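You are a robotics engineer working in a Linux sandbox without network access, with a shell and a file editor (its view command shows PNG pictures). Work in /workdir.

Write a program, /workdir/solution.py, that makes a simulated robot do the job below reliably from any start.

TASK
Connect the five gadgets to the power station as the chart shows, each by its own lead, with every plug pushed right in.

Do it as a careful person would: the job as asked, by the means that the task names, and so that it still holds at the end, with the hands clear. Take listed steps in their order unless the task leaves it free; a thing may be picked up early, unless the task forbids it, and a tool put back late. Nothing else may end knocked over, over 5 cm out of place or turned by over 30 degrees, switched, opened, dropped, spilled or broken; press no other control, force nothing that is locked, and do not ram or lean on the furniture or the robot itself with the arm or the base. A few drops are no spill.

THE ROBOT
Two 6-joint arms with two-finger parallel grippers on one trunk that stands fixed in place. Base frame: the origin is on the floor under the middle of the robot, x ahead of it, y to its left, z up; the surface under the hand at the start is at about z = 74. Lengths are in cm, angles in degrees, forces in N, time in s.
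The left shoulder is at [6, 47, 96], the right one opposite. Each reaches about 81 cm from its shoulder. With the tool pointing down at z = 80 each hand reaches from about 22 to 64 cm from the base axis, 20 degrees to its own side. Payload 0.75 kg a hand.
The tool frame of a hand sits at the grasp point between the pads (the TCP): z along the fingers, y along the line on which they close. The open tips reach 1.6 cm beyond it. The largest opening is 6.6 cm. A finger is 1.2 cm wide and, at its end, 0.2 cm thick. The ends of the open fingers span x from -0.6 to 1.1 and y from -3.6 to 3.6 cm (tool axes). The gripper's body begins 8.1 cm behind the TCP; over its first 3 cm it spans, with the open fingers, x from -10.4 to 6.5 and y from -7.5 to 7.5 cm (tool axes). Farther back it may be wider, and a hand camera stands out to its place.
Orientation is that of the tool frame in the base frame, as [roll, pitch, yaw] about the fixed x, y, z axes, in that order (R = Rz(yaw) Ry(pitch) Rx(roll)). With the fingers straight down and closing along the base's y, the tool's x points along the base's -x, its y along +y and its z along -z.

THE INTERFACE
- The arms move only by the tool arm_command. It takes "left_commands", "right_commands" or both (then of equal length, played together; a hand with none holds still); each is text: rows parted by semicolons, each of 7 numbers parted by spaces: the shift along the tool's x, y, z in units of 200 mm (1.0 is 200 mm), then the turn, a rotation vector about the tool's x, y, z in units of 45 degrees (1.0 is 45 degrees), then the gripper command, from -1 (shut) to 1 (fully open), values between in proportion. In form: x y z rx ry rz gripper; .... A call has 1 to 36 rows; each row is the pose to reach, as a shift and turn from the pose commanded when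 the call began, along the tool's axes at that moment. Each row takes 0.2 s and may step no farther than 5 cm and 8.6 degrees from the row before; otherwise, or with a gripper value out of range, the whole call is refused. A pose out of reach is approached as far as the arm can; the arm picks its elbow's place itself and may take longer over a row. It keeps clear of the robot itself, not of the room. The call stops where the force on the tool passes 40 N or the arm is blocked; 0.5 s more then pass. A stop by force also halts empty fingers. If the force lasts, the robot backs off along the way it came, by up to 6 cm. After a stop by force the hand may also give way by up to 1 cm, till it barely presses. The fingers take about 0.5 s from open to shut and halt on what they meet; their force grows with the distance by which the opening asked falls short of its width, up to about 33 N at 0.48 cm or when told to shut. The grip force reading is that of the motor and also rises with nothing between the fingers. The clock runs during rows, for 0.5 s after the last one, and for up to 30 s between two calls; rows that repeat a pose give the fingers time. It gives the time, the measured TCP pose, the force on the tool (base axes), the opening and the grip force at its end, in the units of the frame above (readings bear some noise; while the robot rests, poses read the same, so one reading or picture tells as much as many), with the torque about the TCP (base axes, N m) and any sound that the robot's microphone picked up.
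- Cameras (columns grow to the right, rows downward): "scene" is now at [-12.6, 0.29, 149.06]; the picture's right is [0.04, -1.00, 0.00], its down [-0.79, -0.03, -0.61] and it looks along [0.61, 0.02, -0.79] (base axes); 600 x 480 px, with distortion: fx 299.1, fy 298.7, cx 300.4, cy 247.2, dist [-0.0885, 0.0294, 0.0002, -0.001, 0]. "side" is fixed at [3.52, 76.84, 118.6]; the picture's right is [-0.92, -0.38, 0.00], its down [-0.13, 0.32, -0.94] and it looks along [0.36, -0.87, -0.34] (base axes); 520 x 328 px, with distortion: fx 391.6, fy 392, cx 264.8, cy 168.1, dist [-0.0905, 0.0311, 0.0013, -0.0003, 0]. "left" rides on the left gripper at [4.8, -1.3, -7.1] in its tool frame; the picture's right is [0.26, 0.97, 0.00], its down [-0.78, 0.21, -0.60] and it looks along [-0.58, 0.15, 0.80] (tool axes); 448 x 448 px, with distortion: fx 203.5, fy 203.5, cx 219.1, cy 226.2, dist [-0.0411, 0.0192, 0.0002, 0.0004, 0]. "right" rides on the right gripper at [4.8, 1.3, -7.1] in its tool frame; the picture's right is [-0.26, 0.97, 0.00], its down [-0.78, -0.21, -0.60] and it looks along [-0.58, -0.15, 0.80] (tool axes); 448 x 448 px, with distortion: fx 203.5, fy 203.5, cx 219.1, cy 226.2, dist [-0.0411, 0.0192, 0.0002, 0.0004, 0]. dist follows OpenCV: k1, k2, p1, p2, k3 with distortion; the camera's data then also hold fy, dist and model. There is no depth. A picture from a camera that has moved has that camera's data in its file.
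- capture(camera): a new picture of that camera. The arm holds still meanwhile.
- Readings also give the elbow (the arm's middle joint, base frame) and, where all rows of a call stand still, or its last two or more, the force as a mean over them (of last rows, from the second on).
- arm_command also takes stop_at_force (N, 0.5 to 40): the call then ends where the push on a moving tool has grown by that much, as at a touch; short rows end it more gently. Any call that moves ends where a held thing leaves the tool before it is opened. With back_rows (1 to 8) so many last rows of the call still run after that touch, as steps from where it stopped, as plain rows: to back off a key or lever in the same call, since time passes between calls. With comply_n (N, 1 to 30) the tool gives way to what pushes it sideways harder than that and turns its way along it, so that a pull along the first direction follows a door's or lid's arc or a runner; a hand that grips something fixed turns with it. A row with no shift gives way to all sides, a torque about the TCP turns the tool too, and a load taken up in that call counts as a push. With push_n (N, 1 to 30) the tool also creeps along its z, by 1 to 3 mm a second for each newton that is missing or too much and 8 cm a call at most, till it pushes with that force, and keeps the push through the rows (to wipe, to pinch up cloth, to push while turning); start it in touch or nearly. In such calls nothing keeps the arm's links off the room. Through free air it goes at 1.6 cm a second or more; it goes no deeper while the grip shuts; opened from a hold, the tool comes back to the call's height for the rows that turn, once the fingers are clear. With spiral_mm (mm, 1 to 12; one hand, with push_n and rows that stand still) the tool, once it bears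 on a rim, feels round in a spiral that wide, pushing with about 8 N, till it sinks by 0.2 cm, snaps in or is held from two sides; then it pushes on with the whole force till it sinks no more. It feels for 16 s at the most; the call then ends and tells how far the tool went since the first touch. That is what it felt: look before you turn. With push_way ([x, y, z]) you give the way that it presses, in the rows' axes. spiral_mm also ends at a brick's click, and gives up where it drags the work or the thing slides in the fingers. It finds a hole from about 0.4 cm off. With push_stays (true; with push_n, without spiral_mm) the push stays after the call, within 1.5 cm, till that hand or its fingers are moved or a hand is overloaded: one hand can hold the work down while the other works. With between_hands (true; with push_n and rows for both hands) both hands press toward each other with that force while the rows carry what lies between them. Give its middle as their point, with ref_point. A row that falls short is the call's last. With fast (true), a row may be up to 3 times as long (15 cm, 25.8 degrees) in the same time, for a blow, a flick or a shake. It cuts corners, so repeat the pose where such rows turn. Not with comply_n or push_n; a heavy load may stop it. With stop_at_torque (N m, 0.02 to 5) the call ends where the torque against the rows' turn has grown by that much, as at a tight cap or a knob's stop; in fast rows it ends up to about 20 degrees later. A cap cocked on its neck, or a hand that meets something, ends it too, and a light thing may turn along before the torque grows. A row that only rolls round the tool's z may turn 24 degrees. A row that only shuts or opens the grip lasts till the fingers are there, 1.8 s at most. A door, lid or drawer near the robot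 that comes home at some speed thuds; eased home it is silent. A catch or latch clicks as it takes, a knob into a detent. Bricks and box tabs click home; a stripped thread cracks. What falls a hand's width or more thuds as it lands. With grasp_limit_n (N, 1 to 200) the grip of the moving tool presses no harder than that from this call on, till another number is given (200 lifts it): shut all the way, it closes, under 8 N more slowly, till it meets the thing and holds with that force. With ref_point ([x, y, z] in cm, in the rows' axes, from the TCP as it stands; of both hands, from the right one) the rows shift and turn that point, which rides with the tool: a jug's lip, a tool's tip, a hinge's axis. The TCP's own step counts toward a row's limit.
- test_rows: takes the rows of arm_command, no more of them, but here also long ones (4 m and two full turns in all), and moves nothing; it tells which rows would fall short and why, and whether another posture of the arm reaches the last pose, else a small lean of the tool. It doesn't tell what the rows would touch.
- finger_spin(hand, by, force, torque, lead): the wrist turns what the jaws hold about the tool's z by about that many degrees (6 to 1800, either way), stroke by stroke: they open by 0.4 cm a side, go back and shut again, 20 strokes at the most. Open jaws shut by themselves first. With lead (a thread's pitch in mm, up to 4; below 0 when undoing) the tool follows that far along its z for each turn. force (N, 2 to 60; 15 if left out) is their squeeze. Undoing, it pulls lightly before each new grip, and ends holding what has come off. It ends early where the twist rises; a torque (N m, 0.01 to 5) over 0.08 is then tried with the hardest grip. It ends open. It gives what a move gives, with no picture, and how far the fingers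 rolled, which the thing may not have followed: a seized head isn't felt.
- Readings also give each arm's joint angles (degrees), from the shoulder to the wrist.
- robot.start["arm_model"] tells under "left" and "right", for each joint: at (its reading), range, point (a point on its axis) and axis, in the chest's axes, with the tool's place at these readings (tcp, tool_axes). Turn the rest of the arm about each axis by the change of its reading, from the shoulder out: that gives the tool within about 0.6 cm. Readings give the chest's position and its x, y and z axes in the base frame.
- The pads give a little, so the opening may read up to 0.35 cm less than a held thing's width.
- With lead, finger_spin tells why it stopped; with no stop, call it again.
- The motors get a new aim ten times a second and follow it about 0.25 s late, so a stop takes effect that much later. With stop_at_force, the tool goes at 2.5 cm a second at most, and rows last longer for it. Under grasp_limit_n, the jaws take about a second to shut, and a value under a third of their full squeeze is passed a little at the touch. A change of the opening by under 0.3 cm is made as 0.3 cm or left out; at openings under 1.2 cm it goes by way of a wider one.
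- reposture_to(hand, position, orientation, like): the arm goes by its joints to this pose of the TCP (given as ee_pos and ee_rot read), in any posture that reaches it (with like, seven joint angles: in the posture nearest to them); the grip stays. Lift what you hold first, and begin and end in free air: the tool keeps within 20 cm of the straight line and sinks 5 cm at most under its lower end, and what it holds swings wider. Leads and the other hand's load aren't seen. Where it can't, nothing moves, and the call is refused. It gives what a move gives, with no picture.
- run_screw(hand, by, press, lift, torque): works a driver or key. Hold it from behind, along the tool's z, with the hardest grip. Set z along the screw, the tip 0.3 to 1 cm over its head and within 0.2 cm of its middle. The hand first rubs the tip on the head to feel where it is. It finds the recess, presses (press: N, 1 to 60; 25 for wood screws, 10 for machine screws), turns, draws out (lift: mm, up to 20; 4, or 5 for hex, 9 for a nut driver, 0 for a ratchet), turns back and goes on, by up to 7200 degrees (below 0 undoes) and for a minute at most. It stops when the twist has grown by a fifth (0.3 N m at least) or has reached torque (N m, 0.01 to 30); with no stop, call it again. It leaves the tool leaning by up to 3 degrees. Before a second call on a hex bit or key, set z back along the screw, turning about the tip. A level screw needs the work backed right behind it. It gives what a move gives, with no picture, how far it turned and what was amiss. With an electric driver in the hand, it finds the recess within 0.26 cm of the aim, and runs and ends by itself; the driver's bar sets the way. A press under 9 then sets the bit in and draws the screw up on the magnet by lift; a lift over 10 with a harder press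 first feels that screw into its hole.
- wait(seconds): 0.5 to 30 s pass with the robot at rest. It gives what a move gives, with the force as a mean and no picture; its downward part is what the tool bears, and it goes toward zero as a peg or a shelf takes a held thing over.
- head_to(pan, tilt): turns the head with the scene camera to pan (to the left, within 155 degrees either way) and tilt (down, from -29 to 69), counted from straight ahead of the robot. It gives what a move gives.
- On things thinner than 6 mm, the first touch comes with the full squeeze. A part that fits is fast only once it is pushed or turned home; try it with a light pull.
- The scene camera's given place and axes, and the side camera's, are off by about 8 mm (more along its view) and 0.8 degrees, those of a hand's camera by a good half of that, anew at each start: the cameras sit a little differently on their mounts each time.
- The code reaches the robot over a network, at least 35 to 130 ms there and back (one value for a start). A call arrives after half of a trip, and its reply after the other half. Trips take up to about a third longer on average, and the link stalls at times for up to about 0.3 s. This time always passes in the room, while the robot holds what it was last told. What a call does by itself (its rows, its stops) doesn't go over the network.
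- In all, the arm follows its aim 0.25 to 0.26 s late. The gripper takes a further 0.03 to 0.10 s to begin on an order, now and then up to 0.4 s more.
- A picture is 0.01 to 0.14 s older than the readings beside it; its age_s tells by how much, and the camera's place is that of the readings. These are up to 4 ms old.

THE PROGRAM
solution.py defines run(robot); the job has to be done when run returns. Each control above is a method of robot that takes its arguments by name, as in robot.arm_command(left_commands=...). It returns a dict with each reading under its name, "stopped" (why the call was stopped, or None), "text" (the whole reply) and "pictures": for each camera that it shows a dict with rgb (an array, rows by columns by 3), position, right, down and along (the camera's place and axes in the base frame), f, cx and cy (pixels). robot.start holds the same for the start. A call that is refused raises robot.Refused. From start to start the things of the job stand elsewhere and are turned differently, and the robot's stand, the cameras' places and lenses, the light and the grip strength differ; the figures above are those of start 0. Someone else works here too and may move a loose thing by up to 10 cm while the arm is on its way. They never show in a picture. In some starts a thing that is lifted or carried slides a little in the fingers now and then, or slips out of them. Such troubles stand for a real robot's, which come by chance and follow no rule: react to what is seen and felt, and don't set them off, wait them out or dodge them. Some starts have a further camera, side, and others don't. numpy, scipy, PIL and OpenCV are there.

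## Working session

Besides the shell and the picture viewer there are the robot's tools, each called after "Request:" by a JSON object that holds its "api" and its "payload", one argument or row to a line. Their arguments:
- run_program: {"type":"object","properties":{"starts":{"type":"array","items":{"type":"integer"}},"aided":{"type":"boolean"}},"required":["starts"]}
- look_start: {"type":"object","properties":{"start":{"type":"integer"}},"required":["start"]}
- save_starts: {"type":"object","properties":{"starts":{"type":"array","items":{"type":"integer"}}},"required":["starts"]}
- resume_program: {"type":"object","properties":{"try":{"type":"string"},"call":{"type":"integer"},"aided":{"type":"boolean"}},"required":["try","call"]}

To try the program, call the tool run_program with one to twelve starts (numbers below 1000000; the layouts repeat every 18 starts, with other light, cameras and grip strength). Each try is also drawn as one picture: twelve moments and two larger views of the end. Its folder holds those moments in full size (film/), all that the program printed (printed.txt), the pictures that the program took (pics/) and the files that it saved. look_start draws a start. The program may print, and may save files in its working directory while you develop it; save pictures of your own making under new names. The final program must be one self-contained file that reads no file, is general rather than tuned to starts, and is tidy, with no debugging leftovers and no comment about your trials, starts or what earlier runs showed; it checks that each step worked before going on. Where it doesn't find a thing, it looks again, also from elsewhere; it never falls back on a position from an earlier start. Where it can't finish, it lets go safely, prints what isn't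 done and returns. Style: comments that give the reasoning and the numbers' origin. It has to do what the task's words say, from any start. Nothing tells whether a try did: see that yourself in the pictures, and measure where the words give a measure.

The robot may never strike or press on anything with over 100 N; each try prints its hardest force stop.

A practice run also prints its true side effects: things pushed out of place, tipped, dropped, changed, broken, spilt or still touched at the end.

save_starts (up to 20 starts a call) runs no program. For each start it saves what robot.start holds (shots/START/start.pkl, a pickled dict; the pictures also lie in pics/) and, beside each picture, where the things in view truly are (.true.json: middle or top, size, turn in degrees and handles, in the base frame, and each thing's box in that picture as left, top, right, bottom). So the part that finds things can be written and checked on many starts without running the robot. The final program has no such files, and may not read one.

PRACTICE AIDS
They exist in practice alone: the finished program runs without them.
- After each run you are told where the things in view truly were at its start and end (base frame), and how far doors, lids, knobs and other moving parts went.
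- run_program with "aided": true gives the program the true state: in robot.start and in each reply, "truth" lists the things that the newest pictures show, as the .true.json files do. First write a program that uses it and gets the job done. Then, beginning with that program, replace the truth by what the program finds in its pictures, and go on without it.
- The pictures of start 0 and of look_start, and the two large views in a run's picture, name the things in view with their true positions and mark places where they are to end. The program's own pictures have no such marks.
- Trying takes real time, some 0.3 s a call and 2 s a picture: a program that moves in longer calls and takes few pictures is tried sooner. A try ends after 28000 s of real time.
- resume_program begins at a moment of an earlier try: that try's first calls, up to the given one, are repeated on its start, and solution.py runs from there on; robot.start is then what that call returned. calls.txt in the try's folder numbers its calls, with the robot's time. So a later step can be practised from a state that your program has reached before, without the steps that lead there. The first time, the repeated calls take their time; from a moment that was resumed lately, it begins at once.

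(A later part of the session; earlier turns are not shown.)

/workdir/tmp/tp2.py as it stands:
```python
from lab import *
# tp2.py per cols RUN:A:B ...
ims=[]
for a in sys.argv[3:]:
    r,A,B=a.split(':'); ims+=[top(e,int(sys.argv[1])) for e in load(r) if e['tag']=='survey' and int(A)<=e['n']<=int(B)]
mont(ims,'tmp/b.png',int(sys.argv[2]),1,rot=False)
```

Request:
{"api": "run_program", "payload": {
  "starts": [10800,10802,10807,10808,10809,10814,10810,10801,10803,10812,10816,10806]
}}

```text
start 10800: the program ran to its end; ended at 1672 s after 1141 calls; force stops 2, the hardest at 40 N; side effects: none; picture: runs/047_start10800/film.png
truly, at the start (base frame, cm): red charging lead middle [27.2, -15.5, 75.1]; red wide plug middle [38.6, -12.6, 75.3], turned -90.0 degrees; red small plug middle [38.6, -18.4, 75.5], turned -90.0 degrees; yellow charging lead middle [27.2, 25.0, 75.1]; yellow wide plug middle [38.6, 27.9, 75.3], turned -90.0 degrees; yellow small plug middle [38.5, 22.1, 75.3], turned -90.0 degrees; black charging lead middle [27.2, 11.5, 75.1]; black wide plug middle [38.6, 14.4, 75.3], turned -90.0 degrees; black small plug middle [38.6, 8.6, 75.5], turned -90.0 degrees; white charging lead middle [27.2, -29.0, 75.1]; white wide plug middle [38.6, -26.1, 75.3], turned -90.0 degrees; white small plug middle [38.5, -31.9, 75.3], turned -90.0 degrees; purple charging lead middle [27.2, -2.0, 75.1]; purple wide plug middle [38.6, 0.9, 75.3], turned -90.0 degrees; purple small plug middle [38.5, -4.9, 75.3], turned -90.0 degrees; mini fan middle [53.6, -15.0, 80.0], turned -90.0 degrees
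truly, at the end (base frame, cm): red charging lead middle [37.5, -4.4, 76.2]; red wide plug middle [44.5, 8.6, 78.1], turned -90.0 degrees; red small plug middle [49.4, -15.1, 77.1], turned -90.0 degrees; yellow charging lead middle [40.0, 17.4, 76.4]; yellow wide plug middle [44.5, 4.9, 78.1], turned -92.0 degrees; yellow small plug middle [49.9, 28.4, 77.1], turned -88.0 degrees; black charging lead middle [33.8, -13.2, 76.3]; black wide plug middle [44.5, 0.9, 78.1], turned -88.0 degrees; black small plug middle [39.0, -27.8, 77.0], turned -79.0 degrees; white charging lead middle [40.0, 9.6, 77.7]; white wide plug middle [44.5, -2.7, 78.1], turned -92.0 degrees; white small plug middle [50.9, 17.9, 77.1], turned -89.0 degrees; purple charging lead middle [36.2, -20.2, 76.0]; purple wide plug middle [44.5, -6.6, 78.1], turned -90.0 degrees; purple small plug middle [45.3, -34.1, 77.1], turned -91.0 degrees; night light middle [43.5, -26.8, 79.5], turned -77.0 degrees
[540] drag purple small plug -2
Setback: a cord lay against the purple small plug.
[553] housing moved night light [  9.3  -25.37]
[564] drag purple small plug 0.5
Setback: a cord lay against the purple small plug.
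[577] housing moved night light [  8.  -24.6]
[588] drag purple small plug 0.5
Setback: a cord lay against the purple small plug.
Setback: the night light is not where it was.
[818] housing moved night light [  6.6  -27.95]
[820] housing moved night light [  5.81 -27.46]
Setback: the black small plug is not to be seen.
Setback: the black small plug is not to be seen.
Setback: the black small plug is not to be seen.
Setback: the black small plug is not to be seen.
Setback: the black small plug is not to be seen.
Setback: the black small plug is not to be seen.
Setback: the black small plug is not to be seen.
Setback: the black small plug is not to be seen.
Setback: the black small plug is not to be seen.
Setback: the black small plug is not to be seen.
Setback: the black small plug is not to be seen.
ps~ bs~ pw rs rw~ rw bs~ bw bs yw ys ww~ ps ps ps ps ww~ ww ws~ ws
real 1543 sim 1671.9 calls 1141 home 9

start 10802: the program ran to its end; ended at 1079 s after 775 calls; force stops 3, the hardest at 40 N; side effects: none; picture: runs/047_start10802/film.png
truly, at the start (base frame, cm): red charging lead middle [27.2, -20.5, 75.1]; red wide plug middle [38.6, -17.6, 75.3], turned -90.0 degrees; red small plug middle [38.6, -23.4, 75.5], turned -90.0 degrees; yellow charging lead middle [27.2, 20.0, 75.1]; yellow wide plug middle [38.6, 22.9, 75.3], turned -90.0 degrees; yellow small plug middle [38.5, 17.1, 75.3], turned -90.0 degrees; black charging lead middle [27.2, 6.5, 75.1]; black wide plug middle [38.6, 9.4, 75.3], turned -90.0 degrees; black small plug middle [38.6, 3.6, 75.5], turned -90.0 degrees; white charging lead middle [27.2, -34.0, 75.1]; white wide plug middle [38.6, -31.1, 75.3], turned -90.0 degrees; white small plug middle [38.5, -36.9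, 75.3], turned -90.0 degrees; purple charging lead middle [27.2, -7.0, 75.1]; purple wide plug middle [38.6, -4.1, 75.3], turned -90.0 degrees; purple small plug middle [38.5, -9.9, 75.3], turned -90.0 degrees; power station middle [51.1, -4.0, 79.1], turned -90.0 degrees
truly, at the end (base frame, cm): red charging lead middle [37.5, -9.6, 76.2]; red wide plug middle [44.5, 3.5, 78.1], turned -87.0 degrees; red small plug middle [49.5, -19.9, 77.1], turned -91.0 degrees; yellow charging lead middle [40.0, 12.4, 76.4]; yellow wide plug middle [44.5, -0.1, 78.1], turned -91.0 degrees; yellow small plug middle [49.9, 23.5, 77.1], turned -89.0 degrees; black charging lead middle [37.4, -17.5, 76.3]; black wide plug middle [44.5, -4.0, 78.1], turned -88.0 degrees; black small plug middle [48.9, -29.4, 77.1], turned -91.0 degrees; white charging lead middle [40.0, 4.7, 77.7]; white wide plug middle [44.5, -7.8, 78.1], turned -90.0 degrees; white small plug middle [50.7, 13.2, 77.2], turned -91.0 degrees; purple charging lead middle [36.0, -24.7, 75.9]; purple wide plug middle [44.5, -11.6, 78.1], turned -90.0 degrees; purple small plug middle [45.3, -38.7, 77.1], turned -100.0 degrees; battery pack middle [51.9, -39.0, 76.9], turned -90.0 degrees
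[145] result purple wide plug missed
bs~ ps~ pw rs rw~ rw bs~ bw bs yw ys ww~ ps ww~ ww ws~ ws
real 1217 sim 1078.9 calls 775 home 10

start 10807: the program ran to its end; ended at 1223 s after 828 calls; force stops 1, the hardest at 40 N; side effects: none; picture: runs/047_start10807/film.png
truly, at the start (base frame, cm): red charging lead middle [27.9, -9.9, 75.1]; red wide plug middle [39.3, -7.1, 75.3], turned -90.0 degrees; red small plug middle [39.3, -12.8, 75.5], turned -90.0 degrees; yellow charging lead middle [28.2, 30.6, 75.1]; yellow wide plug middle [39.6, 33.4, 75.3], turned -90.0 degrees; yellow small plug middle [39.4, 27.7, 75.3], turned -90.0 degrees; black charging lead middle [28.1, 17.1, 75.1]; black wide plug middle [39.5, 19.9, 75.3], turned -90.0 degrees; black small plug middle [39.5, 14.2, 75.5], turned -90.0 degrees; white charging lead middle [27.8, -23.4, 75.1]; white wide plug middle [39.2, -20.6, 75.3], turned -90.0 degrees; white small plug middle [39.1, -26.3, 75.3], turned -90.0 degrees; purple charging lead middle [28.0, 3.6, 75.1]; purple wide plug middle [39.4, 6.4, 75.3], turned -90.0 degrees; purple small plug middle [39.2, 0.7, 75.3], turned -90.0 degrees; charging board middle [38.5, 3.6, 76.0], turned -90.0 degrees
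truly, at the end (base frame, cm): red charging lead middle [38.2, 1.0, 76.2]; red wide plug middle [45.3, 14.1, 78.1], turned -86.0 degrees; red small plug middle [50.2, -9.5, 77.1], turned -92.0 degrees; yellow charging lead middle [40.8, 22.9, 76.4]; yellow wide plug middle [45.4, 10.5, 78.1], turned -91.0 degrees; yellow small plug middle [50.8, 33.9, 77.1], turned -88.0 degrees; black charging lead middle [38.2, -7.3, 76.3]; black wide plug middle [45.3, 6.6, 78.1], turned -88.0 degrees; black small plug middle [49.5, -19.0, 77.1], turned -91.0 degrees; white charging lead middle [41.2, 15.7, 77.8]; white wide plug middle [45.3, 2.9, 78.1], turned -92.0 degrees; white small plug middle [51.8, 23.5, 77.1], turned -90.0 degrees; purple charging lead middle [36.9, -14.4, 76.0]; purple wide plug middle [45.3, -1.0, 78.1], turned -90.0 degrees; purple small plug middle [46.0, -28.5, 77.1], turned -91.0 degrees; travel speaker middle [55.0, 34.0, 78.6], turned -90.0 degrees
[589] drag purple small plug 0.5
Setback: a cord lay against the purple small plug.
ps~ bs~ pw rs rw bs~ bw bs yw ys ww~ ps ps ww~ ww ws~ ws
real 1255 sim 1223.4 calls 828 home 10

start 10808: the program ran to its end; ended at 1099 s after 764 calls; force stops 1, the hardest at 40 N; side effects: none; picture: runs/047_start10808/film.png
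truly, at the start (base frame, cm): red charging lead middle [28.2, -14.5, 75.1]; red wide plug middle [39.6, -11.7, 75.3], turned -90.0 degrees; red small plug middle [39.6, -17.5, 75.5], turned -91.0 degrees; yellow charging lead middle [28.5, 26.0, 75.1]; yellow wide plug middle [40.0, 28.8, 75.3], turned -90.0 degrees; yellow small plug middle [39.8, 23.0, 75.3], turned -91.0 degrees; black charging lead middle [28.4, 12.5, 75.1]; black wide plug middle [39.8, 15.3, 75.3], turned -90.0 degrees; black small plug middle [39.8, 9.5, 75.5], turned -91.0 degrees; white charging lead middle [28.1, -28.0, 75.1]; white wide plug middle [39.5, -25.2, 75.3], turned -90.0 degrees; white small plug middle [39.3, -31.0, 75.3], turned -91.0 degrees; purple charging lead middle [28.3, -1.0, 75.1]; purple wide plug middle [39.7, 1.8, 75.3], turned -90.0 degrees; purple small plug middle [39.5, -4.0, 75.3], turned -91.0 degrees; charging board middle [38.8, -1.1, 76.0], turned -91.0 degrees
truly, at the end (base frame, cm): red charging lead middle [38.5, -3.7, 76.2]; red wide plug middle [45.6, 9.5, 78.1], turned -87.0 degrees; red small plug middle [50.4, -14.1, 77.1], turned -92.0 degrees; yellow charging lead middle [41.3, 18.3, 76.4]; yellow wide plug middle [45.7, 5.8, 78.1], turned -91.0 degrees; yellow small plug middle [51.2, 29.3, 77.1], turned -90.0 degrees; black charging lead middle [38.4, -11.5, 76.4]; black wide plug middle [45.6, 1.9, 78.1], turned -89.0 degrees; black small plug middle [49.8, -23.6, 77.1], turned -92.0 degrees; white charging lead middle [41.5, 10.7, 77.7]; white wide plug middle [45.6, -1.8, 78.1], turned -91.0 degrees; white small plug middle [52.2, 18.8, 77.1], turned -90.0 degrees; purple charging lead middle [37.2, -19.1, 76.0]; purple wide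 plug middle [45.6, -5.7, 78.1], turned -90.0 degrees; purple small plug middle [46.2, -33.1, 77.1], turned -91.0 degrees; battery pack middle [52.6, -33.2, 76.9], turned -91.0 degrees
bs~ ps~ pw rs rw~ rw bs~ bs~ bw bs yw ys ww~ ps ww~ ww ws~ ws
real 1179 sim 1099.2 calls 764 home 10

start 10809: the program ran to its end; ended at 1685 s after 1035 calls; force stops 3, the hardest at 40 N; side effects: none; picture: runs/047_start10809/film.png
truly, at the start (base frame, cm): red charging lead middle [28.8, -19.1, 75.1]; red wide plug middle [40.2, -16.2, 75.3], turned -90.0 degrees; red small plug middle [40.2, -22.0, 75.5], turned -90.0 degrees; yellow charging lead middle [29.0, 21.4, 75.1]; yellow wide plug middle [40.4, 24.3, 75.3], turned -90.0 degrees; yellow small plug middle [40.2, 18.5, 75.3], turned -90.0 degrees; black charging lead middle [28.9, 7.9, 75.1]; black wide plug middle [40.3, 10.8, 75.3], turned -90.0 degrees; black small plug middle [40.3, 5.0, 75.5], turned -90.0 degrees; white charging lead middle [28.7, -32.6, 75.1]; white wide plug middle [40.2, -29.7, 75.3], turned -90.0 degrees; white small plug middle [40.0, -35.5, 75.3], turned -90.0 degrees; purple charging lead middle [28.9, -5.6, 75.1]; purple wide plug middle [40.3, -2.7, 75.3], turned -90.0 degrees; purple small plug middle [40.1, -8.5, 75.3], turned -90.0 degrees; mini fan middle [55.2, -18.7, 80.0], turned -90.0 degrees
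truly, at the end (base frame, cm): red charging lead middle [39.1, -8.1, 76.2]; red wide plug middle [46.2, 5.0, 78.1], turned -90.0 degrees; red small plug middle [51.1, -18.7, 77.1], turned -91.0 degrees; yellow charging lead middle [42.3, 14.6, 76.6]; yellow wide plug middle [46.2, 1.2, 78.1], turned -93.0 degrees; yellow small plug middle [51.7, 24.7, 77.1], turned 92.0 degrees; black charging lead middle [39.0, -16.2, 76.3]; black wide plug middle [46.1, -2.7, 78.1], turned -88.0 degrees; black small plug middle [50.5, -28.2, 77.1], turned -91.0 degrees; white charging lead middle [42.0, 6.3, 77.8]; white wide plug middle [46.2, -6.5, 78.1], turned -90.0 degrees; white small plug middle [52.7, 14.3, 77.1], turned -90.0 degrees; purple charging lead middle [37.8, -23.7, 75.9]; purple wide plug middle [46.1, -10.3, 78.0], turned -89.0 degrees; purple small plug middle [46.9, -37.7, 77.1], turned -91.0 degrees; battery pack middle [53.4, -37.7, 76.9], turned -90.0 degrees
Setback: the black small plug no longer lies as it did.
Setback: the right arm was stopped on its way.
Setback: the yellow small plug lay on edge.
Setback: the right arm was stopped on its way.
Setback: the black small plug is not to be seen.
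Setback: the right arm was stopped on its way.
Setback: the right arm was stopped on its way.
Setback: the right arm was stopped on its way.
Setback: the black small plug is not to be seen.
[599] drag yellow small plug 0.5
Setback: a cord lay against the yellow small plug.
[623] drag yellow small plug 0.5
Setback: a cord lay against the yellow small plug.
[752] drag black small plug -2
Setback: a cord lay against the black small plug.
ps~ bs~ pw rs rw~ rw bs~ bs~ yw ys ys~ bw~ ys ys ys bw bs bs ww~ ps ww ws~ ws
real 1604 sim 1685.0 calls 1035 home 10

start 10814: the program ran to its end; ended at 1109 s after 749 calls; force stops 1, the hardest at 40 N; side effects: none; picture: runs/047_start10814/film.png
truly, at the start (base frame, cm): red charging lead middle [28.4, -15.5, 75.1]; red wide plug middle [39.9, -12.7, 75.3], turned -91.0 degrees; red small plug middle [39.8, -18.5, 75.5], turned -91.0 degrees; yellow charging lead middle [28.9, 25.0, 75.1]; yellow wide plug middle [40.3, 27.8, 75.3], turned -91.0 degrees; yellow small plug middle [40.2, 22.0, 75.3], turned -91.0 degrees; black charging lead middle [28.8, 11.5, 75.1]; black wide plug middle [40.2, 14.3, 75.3], turned -91.0 degrees; black small plug middle [40.1, 8.5, 75.5], turned -91.0 degrees; white charging lead middle [28.3, -29.0, 75.1]; white wide plug middle [39.7, -26.2, 75.3], turned -91.0 degrees; white small plug middle [39.5, -32.0, 75.3], turned -91.0 degrees; purple charging lead middle [28.6, -2.0, 75.1]; purple wide plug middle [40.0, 0.8, 75.3], turned -91.0 degrees; purple small plug middle [39.8, -5.0, 75.3], turned -91.0 degrees; power station middle [52.5, 0.7, 79.1], turned -91.0 degrees
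truly, at the end (base frame, cm): red charging lead middle [38.9, -4.5, 76.2]; red wide plug middle [46.1, 8.4, 78.1], turned -90.0 degrees; red small plug middle [50.8, -15.3, 77.1], turned -92.0 degrees; yellow charging lead middle [41.6, 17.3, 76.4]; yellow wide plug middle [46.0, 4.7, 78.1], turned -93.0 degrees; yellow small plug middle [51.7, 28.2, 77.1], turned -90.0 degrees; black charging lead middle [38.7, -12.5, 76.4]; black wide plug middle [46.0, 0.8, 78.1], turned -90.0 degrees; black small plug middle [50.1, -24.7, 77.1], turned -92.0 degrees; white charging lead middle [41.9, 9.8, 77.8]; white wide plug middle [45.9, -3.0, 78.1], turned -92.0 degrees; white small plug middle [52.6, 17.7, 77.1], turned -91.0 degrees; purple charging lead middle [37.4, -20.1, 76.0]; purple wide plug middle [45.9, -6.8, 78.1], turned -91.0 degrees; purple small plug middle [46.4, -34.2, 77.1], turned -92.0 degrees; battery pack middle [52.9, -34.3, 76.9], turned -91.0 degrees
ps~ bs~ pw rs rw~ rw bs~ bs~ bw bs yw ys ww~ ps ww ws~ ws
real 1215 sim 1108.5 calls 749 home 10

start 10810: the program ran to its end; ended at 1083 s after 754 calls; force stops 2, the hardest at 40 N; side effects: none; picture: runs/047_start10810/film.png
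truly, at the start (base frame, cm): red charging lead middle [28.5, -14.0, 75.1]; red wide plug middle [39.9, -10.9, 75.3], turned -89.0 degrees; red small plug middle [40.0, -16.7, 75.5], turned -89.0 degrees; yellow charging lead middle [27.9, 26.5, 75.1]; yellow wide plug middle [39.2, 29.6, 75.3], turned -89.0 degrees; yellow small plug middle [39.2, 23.8, 75.3], turned -89.0 degrees; black charging lead middle [28.1, 13.0, 75.1]; black wide plug middle [39.4, 16.1, 75.3], turned -89.0 degrees; black small plug middle [39.6, 10.3, 75.5], turned -89.0 degrees; white charging lead middle [28.8, -27.5, 75.1]; white wide plug middle [40.1, -24.4, 75.3], turned -89.0 degrees; white small plug middle [40.1, -30.2, 75.3], turned -89.0 degrees; purple charging lead middle [28.3, -0.5, 75.1]; purple wide plug middle [39.7, 2.6, 75.3], turned -89.0 degrees; purple small plug middle [39.6, -3.2, 75.3], turned -89.0 degrees; charging board middle [38.8, -0.3, 76.0], turned -89.0 degrees
truly, at the end (base frame, cm): red charging lead middle [38.6, -2.7, 76.2]; red wide plug middle [45.4, 10.4, 78.1], turned -88.0 degrees; red small plug middle [50.8, -13.1, 77.1], turned -90.0 degrees; yellow charging lead middle [40.8, 19.1, 76.4]; yellow wide plug middle [45.5, 6.7, 78.1], turned -90.0 degrees; yellow small plug middle [50.5, 30.4, 77.1], turned -88.0 degrees; black charging lead middle [38.7, -10.7, 76.4]; black wide plug middle [45.6, 2.8, 78.1], turned -89.0 degrees; black small plug middle [50.4, -22.5, 77.1], turned -90.0 degrees; white charging lead middle [41.2, 11.5, 77.7]; white wide plug middle [45.7, -1.0, 78.1], turned -89.0 degrees; white small plug middle [51.7, 20.0, 77.1], turned -89.0 degrees; purple charging lead middle [37.6, -18.4, 76.0]; purple wide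 plug middle [45.7, -4.8, 78.1], turned -89.0 degrees; purple small plug middle [47.0, -32.1, 77.1], turned -89.0 degrees; travel speaker middle [54.7, 30.5, 78.6], turned -89.0 degrees
Setback: the red wide plug no longer lies as it did.
[519] drag white wide plug 0.5
Setback: a cord lay against the white wide plug.
ps~ bs~ pw rs rw~ rw bs~ bs~ bw bs yw ys ww~ ww~ ps ww ws~ ws
real 1179 sim 1083.2 calls 754 home 10

start 10801: the program ran to its end; ended at 1166 s after 770 calls; force stops 8, the hardest at 40 N; side effects: none; picture: runs/047_start10801/film.png
truly, at the start (base frame, cm): red charging lead middle [33.8, -9.2, 75.1]; red wide plug middle [45.2, -6.4, 75.3], turned -90.0 degrees; red small plug middle [45.2, -12.2, 75.5], turned -90.0 degrees; yellow charging lead middle [34.0, 31.2, 75.1]; yellow wide plug middle [45.5, 34.1, 75.3], turned -90.0 degrees; yellow small plug middle [45.3, 28.3, 75.3], turned -90.0 degrees; black charging lead middle [34.0, 17.8, 75.1]; black wide plug middle [45.4, 20.6, 75.3], turned -90.0 degrees; black small plug middle [45.4, 14.8, 75.5], turned -90.0 degrees; white charging lead middle [33.7, -22.7, 75.1]; white wide plug middle [45.1, -19.9, 75.3], turned -90.0 degrees; white small plug middle [45.0, -25.7, 75.3], turned -90.0 degrees; purple charging lead middle [33.9, 4.2, 75.1]; purple wide plug middle [45.3, 7.1, 75.3], turned -90.0 degrees; purple small plug middle [45.1, 1.3, 75.3], turned -90.0 degrees; charging board middle [44.4, 4.2, 76.0], turned -90.0 degrees
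truly, at the end (base frame, cm): red charging lead middle [44.6, 1.0, 76.5]; red wide plug middle [51.3, 14.8, 78.1], turned -89.0 degrees; red small plug middle [56.1, -8.9, 77.1], turned -91.0 degrees; yellow charging lead middle [46.8, 23.8, 76.4]; yellow wide plug middle [51.2, 11.2, 78.1], turned -94.0 degrees; yellow small plug middle [56.8, 34.6, 77.1], turned -89.0 degrees; black charging lead middle [44.3, -5.0, 75.9]; black wide plug middle [51.2, 7.3, 78.1], turned -91.0 degrees; black small plug middle [55.4, -18.3, 77.1], turned -92.0 degrees; white charging lead middle [46.4, 15.4, 77.6]; white wide plug middle [51.2, 3.5, 78.1], turned -91.0 degrees; white small plug middle [57.7, 24.2, 77.1], turned -90.0 degrees; purple charging lead middle [42.8, -14.0, 76.0]; purple wide plug middle [51.2, -0.3, 78.1], turned -90.0 degrees; purple small plug middle [51.9, -27.9, 77.1], turned -91.0 degrees; travel speaker middle [60.9, 34.6, 78.6], turned -90.0 degrees
[280] drag black small plug 0.5
Setback: a cord lay against the black small plug.
bs~ ps~ pw rs rw~ rw bs~ bs~ bw bs yw ys ww~ ps ww~ ww ws~ ws
real 1242 sim 1166.2 calls 770 home 10

start 10803: the program ran to its end; ended at 1228 s after 861 calls; force stops 5, the hardest at 40 N; side effects: none; picture: runs/047_start10803/film.png
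truly, at the start (base frame, cm): red charging lead middle [32.2, -10.5, 75.1]; red wide plug middle [43.6, -7.6, 75.3], turned -90.0 degrees; red small plug middle [43.6, -13.4, 75.5], turned -90.0 degrees; yellow charging lead middle [32.2, 30.0, 75.1]; yellow wide plug middle [43.6, 32.9, 75.3], turned -90.0 degrees; yellow small plug middle [43.5, 27.1, 75.3], turned -90.0 degrees; black charging lead middle [32.2, 16.5, 75.1]; black wide plug middle [43.6, 19.4, 75.3], turned -90.0 degrees; black small plug middle [43.6, 13.6, 75.5], turned -90.0 degrees; white charging lead middle [32.2, -24.0, 75.1]; white wide plug middle [43.6, -21.1, 75.3], turned -90.0 degrees; white small plug middle [43.5, -26.9, 75.3], turned -90.0 degrees; purple charging lead middle [32.2, 3.0, 75.1]; purple wide plug middle [43.6, 5.9, 75.3], turned -90.0 degrees; purple small plug middle [43.5, 0.1, 75.3], turned -90.0 degrees; charging board middle [42.7, 3.0, 76.0], turned -90.0 degrees
truly, at the end (base frame, cm): red charging lead middle [42.6, 0.4, 76.2]; red wide plug middle [49.5, 13.7, 78.1], turned -89.0 degrees; red small plug middle [54.5, -10.0, 77.1], turned -91.0 degrees; yellow charging lead middle [45.0, 22.4, 76.3]; yellow wide plug middle [49.5, 9.9, 78.1], turned -91.0 degrees; yellow small plug middle [54.9, 33.4, 77.1], turned -88.0 degrees; black charging lead middle [42.5, -7.5, 76.4]; black wide plug middle [49.5, 6.1, 78.1], turned -90.0 degrees; black small plug middle [53.8, -19.7, 77.1], turned -89.0 degrees; white charging lead middle [45.5, 14.9, 77.7]; white wide plug middle [49.5, 2.3, 78.1], turned -91.0 degrees; white small plug middle [55.9, 23.0, 77.1], turned -90.0 degrees; purple charging lead middle [41.1, -15.0, 75.9]; purple wide plug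 middle [49.4, -1.6, 78.0], turned -88.0 degrees; purple small plug middle [50.4, -28.9, 77.1], turned -93.0 degrees; battery pack middle [56.8, -29.0, 76.9], turned -90.0 degrees
Setback: the red wide plug no longer lies as it did.
[428] housing moved night light [ 12.25 -22.76]
[676] result white wide plug missed
[700] result white wide plug wrenched
Setback: the white wide plug did not go into its socket.
bs~ ps~ pw rs rw~ rw rw bs~ bw bs yw ys ww~ ps ww~ ww ww ws~ ws
real 1315 sim 1228.4 calls 861 home 10

start 10812: the program ran to its end; ended at 1156 s after 786 calls; force stops 8, the hardest at 40 N; side effects: none; picture: runs/047_start10812/film.png
truly, at the start (base frame, cm): red charging lead middle [33.8, -21.1, 75.1]; red wide plug middle [45.2, -18.0, 75.3], turned -89.0 degrees; red small plug middle [45.3, -23.8, 75.5], turned -89.0 degrees; yellow charging lead middle [33.0, 19.4, 75.1]; yellow wide plug middle [44.3, 22.5, 75.3], turned -89.0 degrees; yellow small plug middle [44.3, 16.7, 75.3], turned -89.0 degrees; black charging lead middle [33.3, 5.9, 75.1]; black wide plug middle [44.6, 9.0, 75.3], turned -89.0 degrees; black small plug middle [44.7, 3.2, 75.5], turned -89.0 degrees; white charging lead middle [34.1, -34.6, 75.1]; white wide plug middle [45.5, -31.5, 75.3], turned -89.0 degrees; white small plug middle [45.5, -37.3, 75.3], turned -89.0 degrees; purple charging lead middle [33.5, -7.6, 75.1]; purple wide plug middle [44.9, -4.5, 75.3], turned -89.0 degrees; purple small plug middle [44.9, -10.3, 75.3], turned -89.0 degrees; charging board middle [44.0, -7.4, 76.0], turned -89.0 degrees
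truly, at the end (base frame, cm): red charging lead middle [44.0, -10.0, 76.3]; red wide plug middle [50.6, 3.3, 78.1], turned -88.0 degrees; red small plug middle [56.1, -20.1, 77.1], turned -90.0 degrees; yellow charging lead middle [43.8, 12.7, 76.5]; yellow wide plug middle [50.7, -0.5, 78.1], turned 90.0 degrees; yellow small plug middle [55.6, 23.3, 77.1], turned 92.0 degrees; black charging lead middle [44.0, -18.1, 76.4]; black wide plug middle [50.8, -4.4, 78.1], turned -86.0 degrees; black small plug middle [55.7, -29.6, 77.1], turned -90.0 degrees; white charging lead middle [45.9, 3.9, 77.5]; white wide plug middle [50.9, -8.1, 78.1], turned -89.0 degrees; white small plug middle [56.8, 13.0, 77.0], turned -88.0 degrees; purple charging lead middle [42.9, -25.5, 76.0]; purple wide plug middle [51.0, -11.9, 78.1], turned -89.0 degrees; purple small plug middle [52.4, -39.2, 77.1], turned -90.0 degrees; battery pack middle [58.9, -39.1, 76.9], turned -89.0 degrees
bs~ ps~ pw rs rw~ rw bs~ bs~ bw bs yw~ ys yw ww~ ps ww ws~ ws
real 1241 sim 1156.2 calls 786 home 10

start 10816: the program ran to its end; ended at 1079 s after 750 calls; force stops 3, the hardest at 40 N; side effects: none; picture: runs/047_start10816/film.png
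truly, at the start (base frame, cm): red charging lead middle [33.0, -14.2, 75.1]; red wide plug middle [44.4, -11.1, 75.3], turned -89.0 degrees; red small plug middle [44.5, -16.9, 75.5], turned -89.0 degrees; yellow charging lead middle [32.4, 26.3, 75.1]; yellow wide plug middle [43.7, 29.4, 75.3], turned -89.0 degrees; yellow small plug middle [43.7, 23.6, 75.3], turned -89.0 degrees; black charging lead middle [32.6, 12.8, 75.1]; black wide plug middle [43.9, 15.9, 75.3], turned -89.0 degrees; black small plug middle [44.1, 10.1, 75.5], turned -89.0 degrees; white charging lead middle [33.2, -27.7, 75.1]; white wide plug middle [44.6, -24.6, 75.3], turned -89.0 degrees; white small plug middle [44.5, -30.4, 75.3], turned -89.0 degrees; purple charging lead middle [32.8, -0.7, 75.1]; purple wide plug middle [44.2, 2.4, 75.3], turned -89.0 degrees; purple small plug middle [44.1, -3.4, 75.3], turned -89.0 degrees; charging board middle [43.3, -0.5, 76.0], turned -89.0 degrees
truly, at the end (base frame, cm): red charging lead middle [43.1, -2.8, 76.2]; red wide plug middle [50.0, 10.2, 78.1], turned -89.0 degrees; red small plug middle [55.3, -13.4, 77.1], turned -90.0 degrees; yellow charging lead middle [45.3, 19.0, 76.4]; yellow wide plug middle [50.0, 6.5, 78.1], turned -90.0 degrees; yellow small plug middle [55.0, 30.1, 77.1], turned -88.0 degrees; black charging lead middle [43.2, -11.1, 76.4]; black wide plug middle [50.1, 2.6, 78.1], turned -88.0 degrees; black small plug middle [54.9, -22.9, 77.1], turned -90.0 degrees; white charging lead middle [45.8, 11.8, 77.8]; white wide plug middle [50.1, -1.1, 78.1], turned -93.0 degrees; white small plug middle [56.1, 19.8, 77.1], turned -89.0 degrees; purple charging lead middle [42.1, -18.6, 75.9]; purple wide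 plug middle [50.2, -5.0, 78.1], turned -88.0 degrees; purple small plug middle [51.5, -32.4, 77.1], turned -91.0 degrees; battery pack middle [57.9, -32.3, 76.9], turned -89.0 degrees
ps~ bs~ pw~ pw rs rw~ rw bs~ bw bs yw ys ww~ ps ww ws~ ws
real 1173 sim 1079.3 calls 750 home 10

start 10806: the program ran to its end; ended at 1095 s after 748 calls; force stops 4, the hardest at 40 N; side effects: none; picture: runs/047_start10806/film.png
truly, at the start (base frame, cm): red charging lead middle [32.4, -10.1, 75.1]; red wide plug middle [43.9, -7.3, 75.3], turned -91.0 degrees; red small plug middle [43.9, -13.1, 75.5], turned -91.0 degrees; yellow charging lead middle [32.9, 30.4, 75.1]; yellow wide plug middle [44.3, 33.2, 75.3], turned -91.0 degrees; yellow small plug middle [44.1, 27.4, 75.3], turned -91.0 degrees; black charging lead middle [32.7, 16.9, 75.1]; black wide plug middle [44.2, 19.7, 75.3], turned -91.0 degrees; black small plug middle [44.1, 13.9, 75.5], turned -91.0 degrees; white charging lead middle [32.3, -23.6, 75.1]; white wide plug middle [43.8, -20.8, 75.3], turned -91.0 degrees; white small plug middle [43.6, -26.6, 75.3], turned -91.0 degrees; purple charging lead middle [32.6, 3.4, 75.1]; purple wide plug middle [44.0, 6.2, 75.3], turned -91.0 degrees; purple small plug middle [43.8, 0.4, 75.3], turned -91.0 degrees; charging board middle [43.1, 3.3, 76.0], turned -91.0 degrees
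truly, at the end (base frame, cm): red charging lead middle [42.9, 1.0, 76.2]; red wide plug middle [50.0, 13.9, 78.1], turned -90.0 degrees; red small plug middle [54.8, -9.8, 77.1], turned -92.0 degrees; yellow charging lead middle [45.6, 22.7, 76.4]; yellow wide plug middle [50.0, 10.2, 78.1], turned -91.0 degrees; yellow small plug middle [55.6, 33.6, 77.1], turned -89.0 degrees; black charging lead middle [42.7, -7.3, 76.3]; black wide plug middle [49.9, 6.2, 78.1], turned -87.0 degrees; black small plug middle [54.1, -19.3, 77.1], turned -92.0 degrees; white charging lead middle [45.0, 14.3, 77.6]; white wide plug middle [49.9, 2.6, 78.1], turned -91.0 degrees; white small plug middle [56.5, 23.2, 77.1], turned -90.0 degrees; purple charging lead middle [41.5, -14.8, 76.0]; purple wide plug middle [49.9, -1.3, 78.1], turned -89.0 degrees; purple small plug middle [50.5, -28.8, 77.1], turned -91.0 degrees; battery pack middle [56.9, -28.9, 76.9], turned -91.0 degrees
ps~ bs~ pw rs rw~ rw bs~ bw bs yw ys ww~ ps ww~ ww ws~ ws
real 1171 sim 1095.3 calls 748 home 10
```

```bash
cd /workdir; ./py tmp/tp2.py 6 4 047_start10800:56:830;  awk -F'[][]' '$2>=500 && $2<=850' runs/047_start10800/log.txt | grep -E "carry|direct|Setback|heard|drag|cords|STOP|reach|moved|inspect" | cut -c1-150 | head -50
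```

```text
[500] heard: snap
[509] carry white wide plug right 5 [-11. -27.   0.  15.] room 1.88 cost 7.71 
[511] cords white wide plug 0.76
[531] direct purple small plug right 15 0.0
[540] cords purple small plug -0.79
[540] drag purple small plug -2 [-0.61 -3.45  0.  ]
[549] Setback a cord lay against the purple small plug
[553] housing moved night light [  9.3  -25.37] 87.22
[555] direct purple small plug right 15 2.0
[564] cords purple small plug -0.66
[564] drag purple small plug 0.5 [ 0.61 -3.45  0.  ]
[573] Setback a cord lay against the purple small plug
[577] housing moved night light [  8.  -24.6] 109.09
[579] direct purple small plug right 15 0.0
[588] cords purple small plug -0.72
[588] drag purple small plug 0.5 [-0.61 -3.45  0.  ]
[597] Setback a cord lay against the purple small plug
[603] direct purple small plug right 15 0.0
[612] cords purple small plug 2.0
[647] heard: snap
[656] carry white wide plug right 4 [  1.  -15.5   0.    0. ] room 2.92 cost 2.9 
[658] cords white wide plug 2.0
[678] direct white wide plug right 15 0.0
[687] cords white wide plug 2.0
[721] heard: snap
[730] carry white small plug right 15 [-11.  -2.   0. -75.] room 2.96 cost 7.64 
[732] cords white small plug 1.76
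[752] direct white small plug left 15 0.75
[761] cords white small plug 2.0
[793] heard: snap
[802] inspect red wide plug 46 52 0.01 -0.36
[805] inspect red small plug 31 41 0.14 -2.18
[808] inspect yellow wide plug 28 51 -0.01 -4.1
[810] inspect yellow small plug 39 50 -0.08 1.71
[812] inspect black wide plug 43 51 0.02 1.84
[815] Setback the night light is not where it was
[818] housing moved night light [  6.6  -27.95] 104.52
[820] housing moved night light [  5.81 -27.46] 103.09
[820] inspect black small plug 1 42 0.0 -9.28
[822] inspect black small plug 0 41 -0.0 0.0
[824] inspect white wide plug 31 44 0.04 -2.39
[827] inspect white small plug 42 44 -0.03 -0.42
[830] inspect purple wide plug 35 52 0.04 -0.01
[832] inspect purple small plug 26 50 0.09 -4.68
```

View /workdir/tmp/b.png

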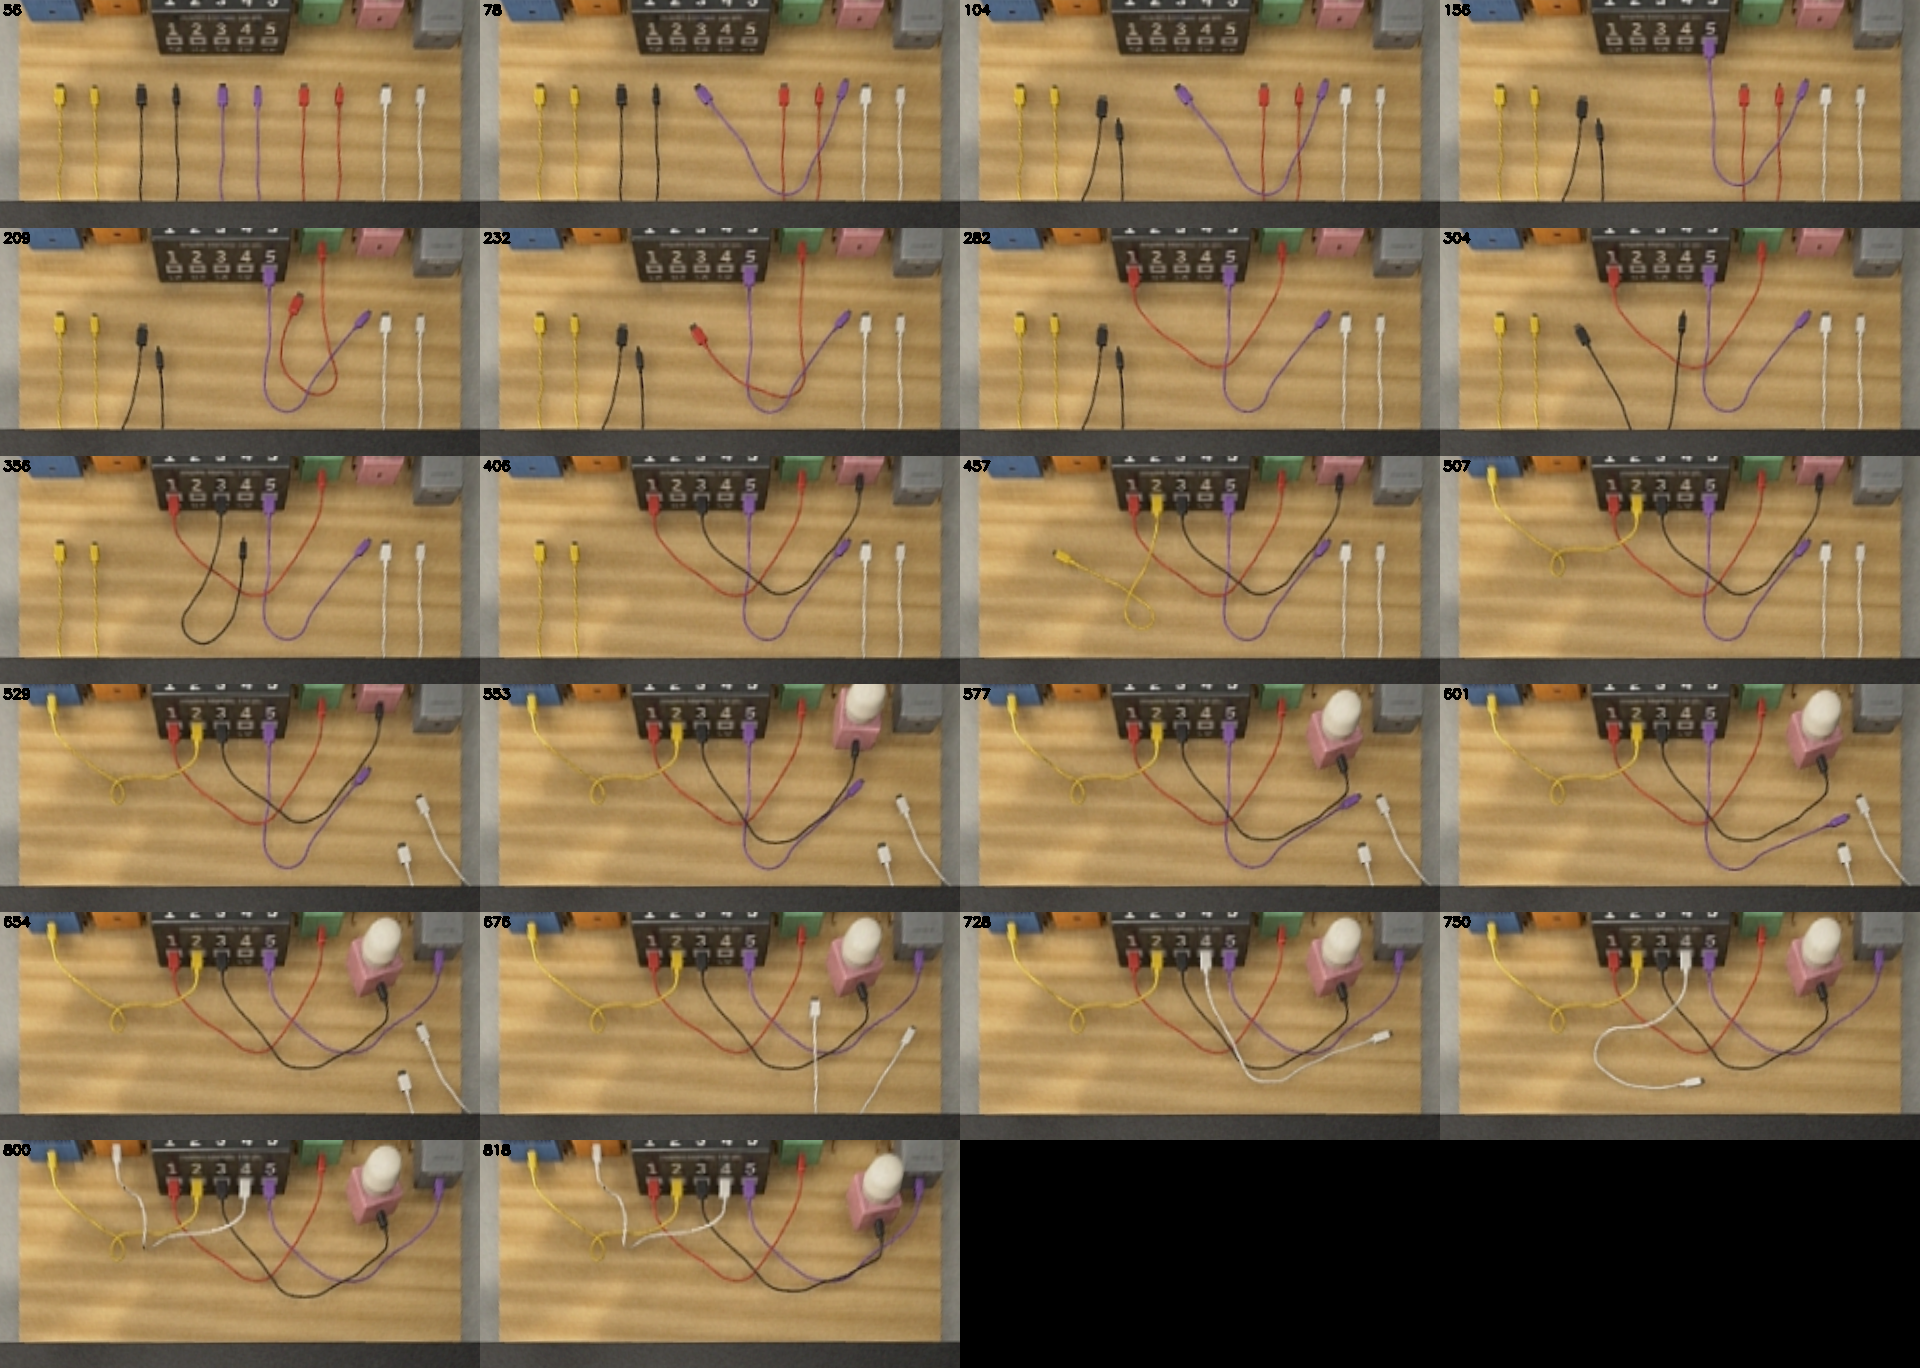

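```bash
cd /workdir; sed -n 546,549p runs/047_start10800/calls.txt | cut -c1-300; grep -E "carry" runs/047_start10800/log.txt | head -3;  for r in 10808 10809 10814 10810 10801 10812 10807; do echo "== $r"; grep -E "\] carry" runs/047_start$r/log.txt | head -9 | sed -E 's/^\[[0-9]+\] carry //; s/ plug//; s/ +/ /g; s/ room.*cost/ c/' | awk '{printf "%s; ", $0} END {print ""}'; done; ./py tmp/tp2.py 6 4 047_start10809:230:620;  awk -F'[][]' '$2>=270 && $2<=600' runs/047_start10809/log.txt | grep -E "carry|direct|Setback|heard|drag|STOP|reach|moved|inspect" | cut -c1-220 | head -50
```

```text
546 747.8 s arm_command
547 750.2 s arm_command
548 751.9 s arm_command
549 753.2 s arm_command
[58] carry purple small plug right 15 [  2. -20.   0.   0.] room 2.75 cost 4.58 
[84] carry black small plug left 15 [-5.  13.5  0.   0. ] room 2.5 cost 3.52 
[211] carry red wide plug right 15 [-2.  3.  0.  0.] room 6.46 cost 0.34 
== 10808
black small left 15 [-7. 13.5 0. 0. ] c 4.16 ; purple small right 15 [ -9. -20. 0. 0.] c 5.07 ; red wide right 15 [-8. 6.5 0. 0. ] c 0.51 ; black small left 15 [-9. 3.5 0. 0. ] c 3.04 ; black small right 15 [ -5. -11.5 0. 0. ] c 3.06 ; white wide right 5 [-12. -27. 0. 0.] c 6.91 ; white wide right 5 [ 3. -15. 0. -15.] c 3.55 ; white small right 15 [-12. -0.5 0. -75. ] c 5.74 ; 
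== 10809
purple small right 15 [ -2. -20. 0. 0.] c 4.48 ; black small left 15 [-4. 13.5 0. 0. ] c 3.67 ; red wide right 15 [-4. 6.5 0. 0. ] c 0.44 ; black small left 15 [-10. 6. 0. 0.] c 2.48 ; black small right 15 [ 2. -0.5 0. 0. ] c 1.84 ; yellow small left 15 [-11. 2. 0. -60.] c 6.35 ; black wide left 15 [-10. 13. 0. 15.] c 2.23 ; white wide right 15 [-12. -27. 0. 0.] c 6.24 ; white small right 15 [-12. -1. 0. -75.] c 4.76 ; 
== 10814
purple small right 15 [ -8. -19.5 0. 0. ] c 4.93 ; black small left 15 [-5. 13.5 0. 0. ] c 3.54 ; red wide right 15 [-3. 6. 0. 0.] c 0.45 ; black small left 15 [-9. 5. 0. 0.] c 2.78 ; black small right 15 [ 3. -1. 0. 0.] c 2.7 ; white wide right 8 [-12. -27. 0. 0.] c 6.83 ; white small right 15 [-12. -1. 0. -75.] c 5.54 ; 
== 10810
purple small right 15 [ -2. -20. 0. 0.] c 4.48 ; black small left 15 [-7. 13.5 0. 0. ] c 3.95 ; red wide right 15 [-6. 4.5 0. 0. ] c 0.42 ; black small left 15 [-9. 3.5 0. 15. ] c 2.9 ; black small right 15 [ -8. -7.5 0. -30. ] c 3.27 ; white wide right 15 [-11. -27. 0. 15.] c 6.55 ; white wide right 14 [-12. -28. 0. 15.] c 7.93 ; white small right 15 [-12. -1. 0. -75.] c 4.97 ; 
== 10801
black small left 15 [-13. 7. 0. 0.] c 3.89 ; purple small left 15 [-15. -6.5 0. 0. ] c 5.49 ; red wide right 15 [-9. -1. 0. 15.] c 1.71 ; black small left 15 [ -8. -8.5 0. -15. ] c 2.77 ; black small left 15 [ -8. -8.5 0. -15. ] c 2.87 ; white wide right 15 [-12. -27. 0. 0.] c 5.7 ; white wide right 15 [-13. -3. 0. 0.] c 2.56 ; white small right 15 [-15. -13. 0. -60.] c 3.04 ; 
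== 10812
black small left 15 [-4. 13.5 0. 0. ] c 3.33 ; purple small right 15 [ -9. -20. 0. 0.] c 5.07 ; red wide right 15 [-9. 8. 0. 0.] c 3.19 ; black small left 15 [-11. 6. 0. 0.] c 2.15 ; black small right 15 [ 3. -0.5 0. 0. ] c 2.26 ; yellow wide left 15 [-11. 15.5 0. 60. ] c 4.45 ; white wide right 15 [-13. -27. 0. 0.] c 5.86 ; white small right 15 [-15. 0. 0. -60.] c 3.25 ; 
== 10807
purple small right 15 [ 1. -20. 0. 0.] c 4.42 ; black small left 15 [-4. 13.5 0. 0. ] c 3.38 ; black small left 15 [ -8. -8. 0. -15.] c 3.37 ; white wide right 6 [-12. -27. 0. 0.] c 6.9 ; white wide right 5 [-10. -7.5 0. -15. ] c 3.97 ; white small right 14 [-12. -1. 0. -75.] c 5.25 ; 
[274] heard: snap
[283] carry black small plug left 15 [-10.   6.   0.   0.] room 5.28 cost 2.48 
[305] carry black small plug right 15 [ 2.  -0.5  0.   0. ] room 2.97 cost 1.84 
[308] Setback the black small plug no longer lies as it did
[320] direct yellow wide plug left 18 0.82
[362] STOP stopped in row 3 (left hand): the force on the tool passed its limit at 40 N (the readings are from after the stop); the commanded pose is now the measured one
[364] STOP stopped in row 3 (left hand): the force on the tool passed its limit at 40 N (the readings are from after the stop); the commanded pose is now the measured one
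[364] heard: snap
[380] right hand out of reach, approached as far as the arm can: row 7 (row 7: the arm would meet the robot's body; short by 1.1 cm and 0.0 degrees)
[380] Setback the right arm was stopped on its way
[392] direct yellow small plug left 15 0.0
[412] Setback the yellow small plug lay on edge
[424] right hand out of reach, approached as far as the arm can: row 7 (row 7: the arm would meet the robot's body; short by 2.2 cm and 0.0 degrees)
[426] right hand out of reach, approached as far as the arm can: row 4 (row 4: the arm would meet the robot's body; short by 2.5 cm and 0.0 degrees)
[426] Setback the right arm was stopped on its way
[438] right hand out of reach, approached as far as the arm can: row 6 (row 6: the arm would meet the robot's body; short by 0.6 cm and 0.0 degrees)
[461] Setback the black small plug is not to be seen
[473] right hand out of reach, approached as far as the arm can: row 7 (row 7: the arm would meet the robot's body; short by 2.3 cm and 0.0 degrees)
[473] Setback the right arm was stopped on its way
[485] right hand out of reach, approached as far as the arm can: row 7 (row 7: the arm would meet the robot's body; short by 2.4 cm and 0.0 degrees)
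[485] Setback the right arm was stopped on its way
[497] right hand out of reach, approached as far as the arm can: row 7 (row 7: the arm would meet the robot's body; short by 1.4 cm and 0.0 degrees)
[497] Setback the right arm was stopped on its way
[511] right hand out of reach, approached as far as the arm can: row 8 (row 8: the arm would meet the robot's body; short by 0.6 cm and 0.0 degrees)
[534] Setback the black small plug is not to be seen
[546] carry yellow small plug left 15 [-11.   2.   0. -60.] room 2.21 cost 6.35 
[568] carry black wide plug left 15 [-10.  13.   0.  15.] room 2.68 cost 2.23 
[590] direct yellow small plug left 15 0.04
[599] drag yellow small plug 0.5 [ 3.29 -1.2   0.  ]
```

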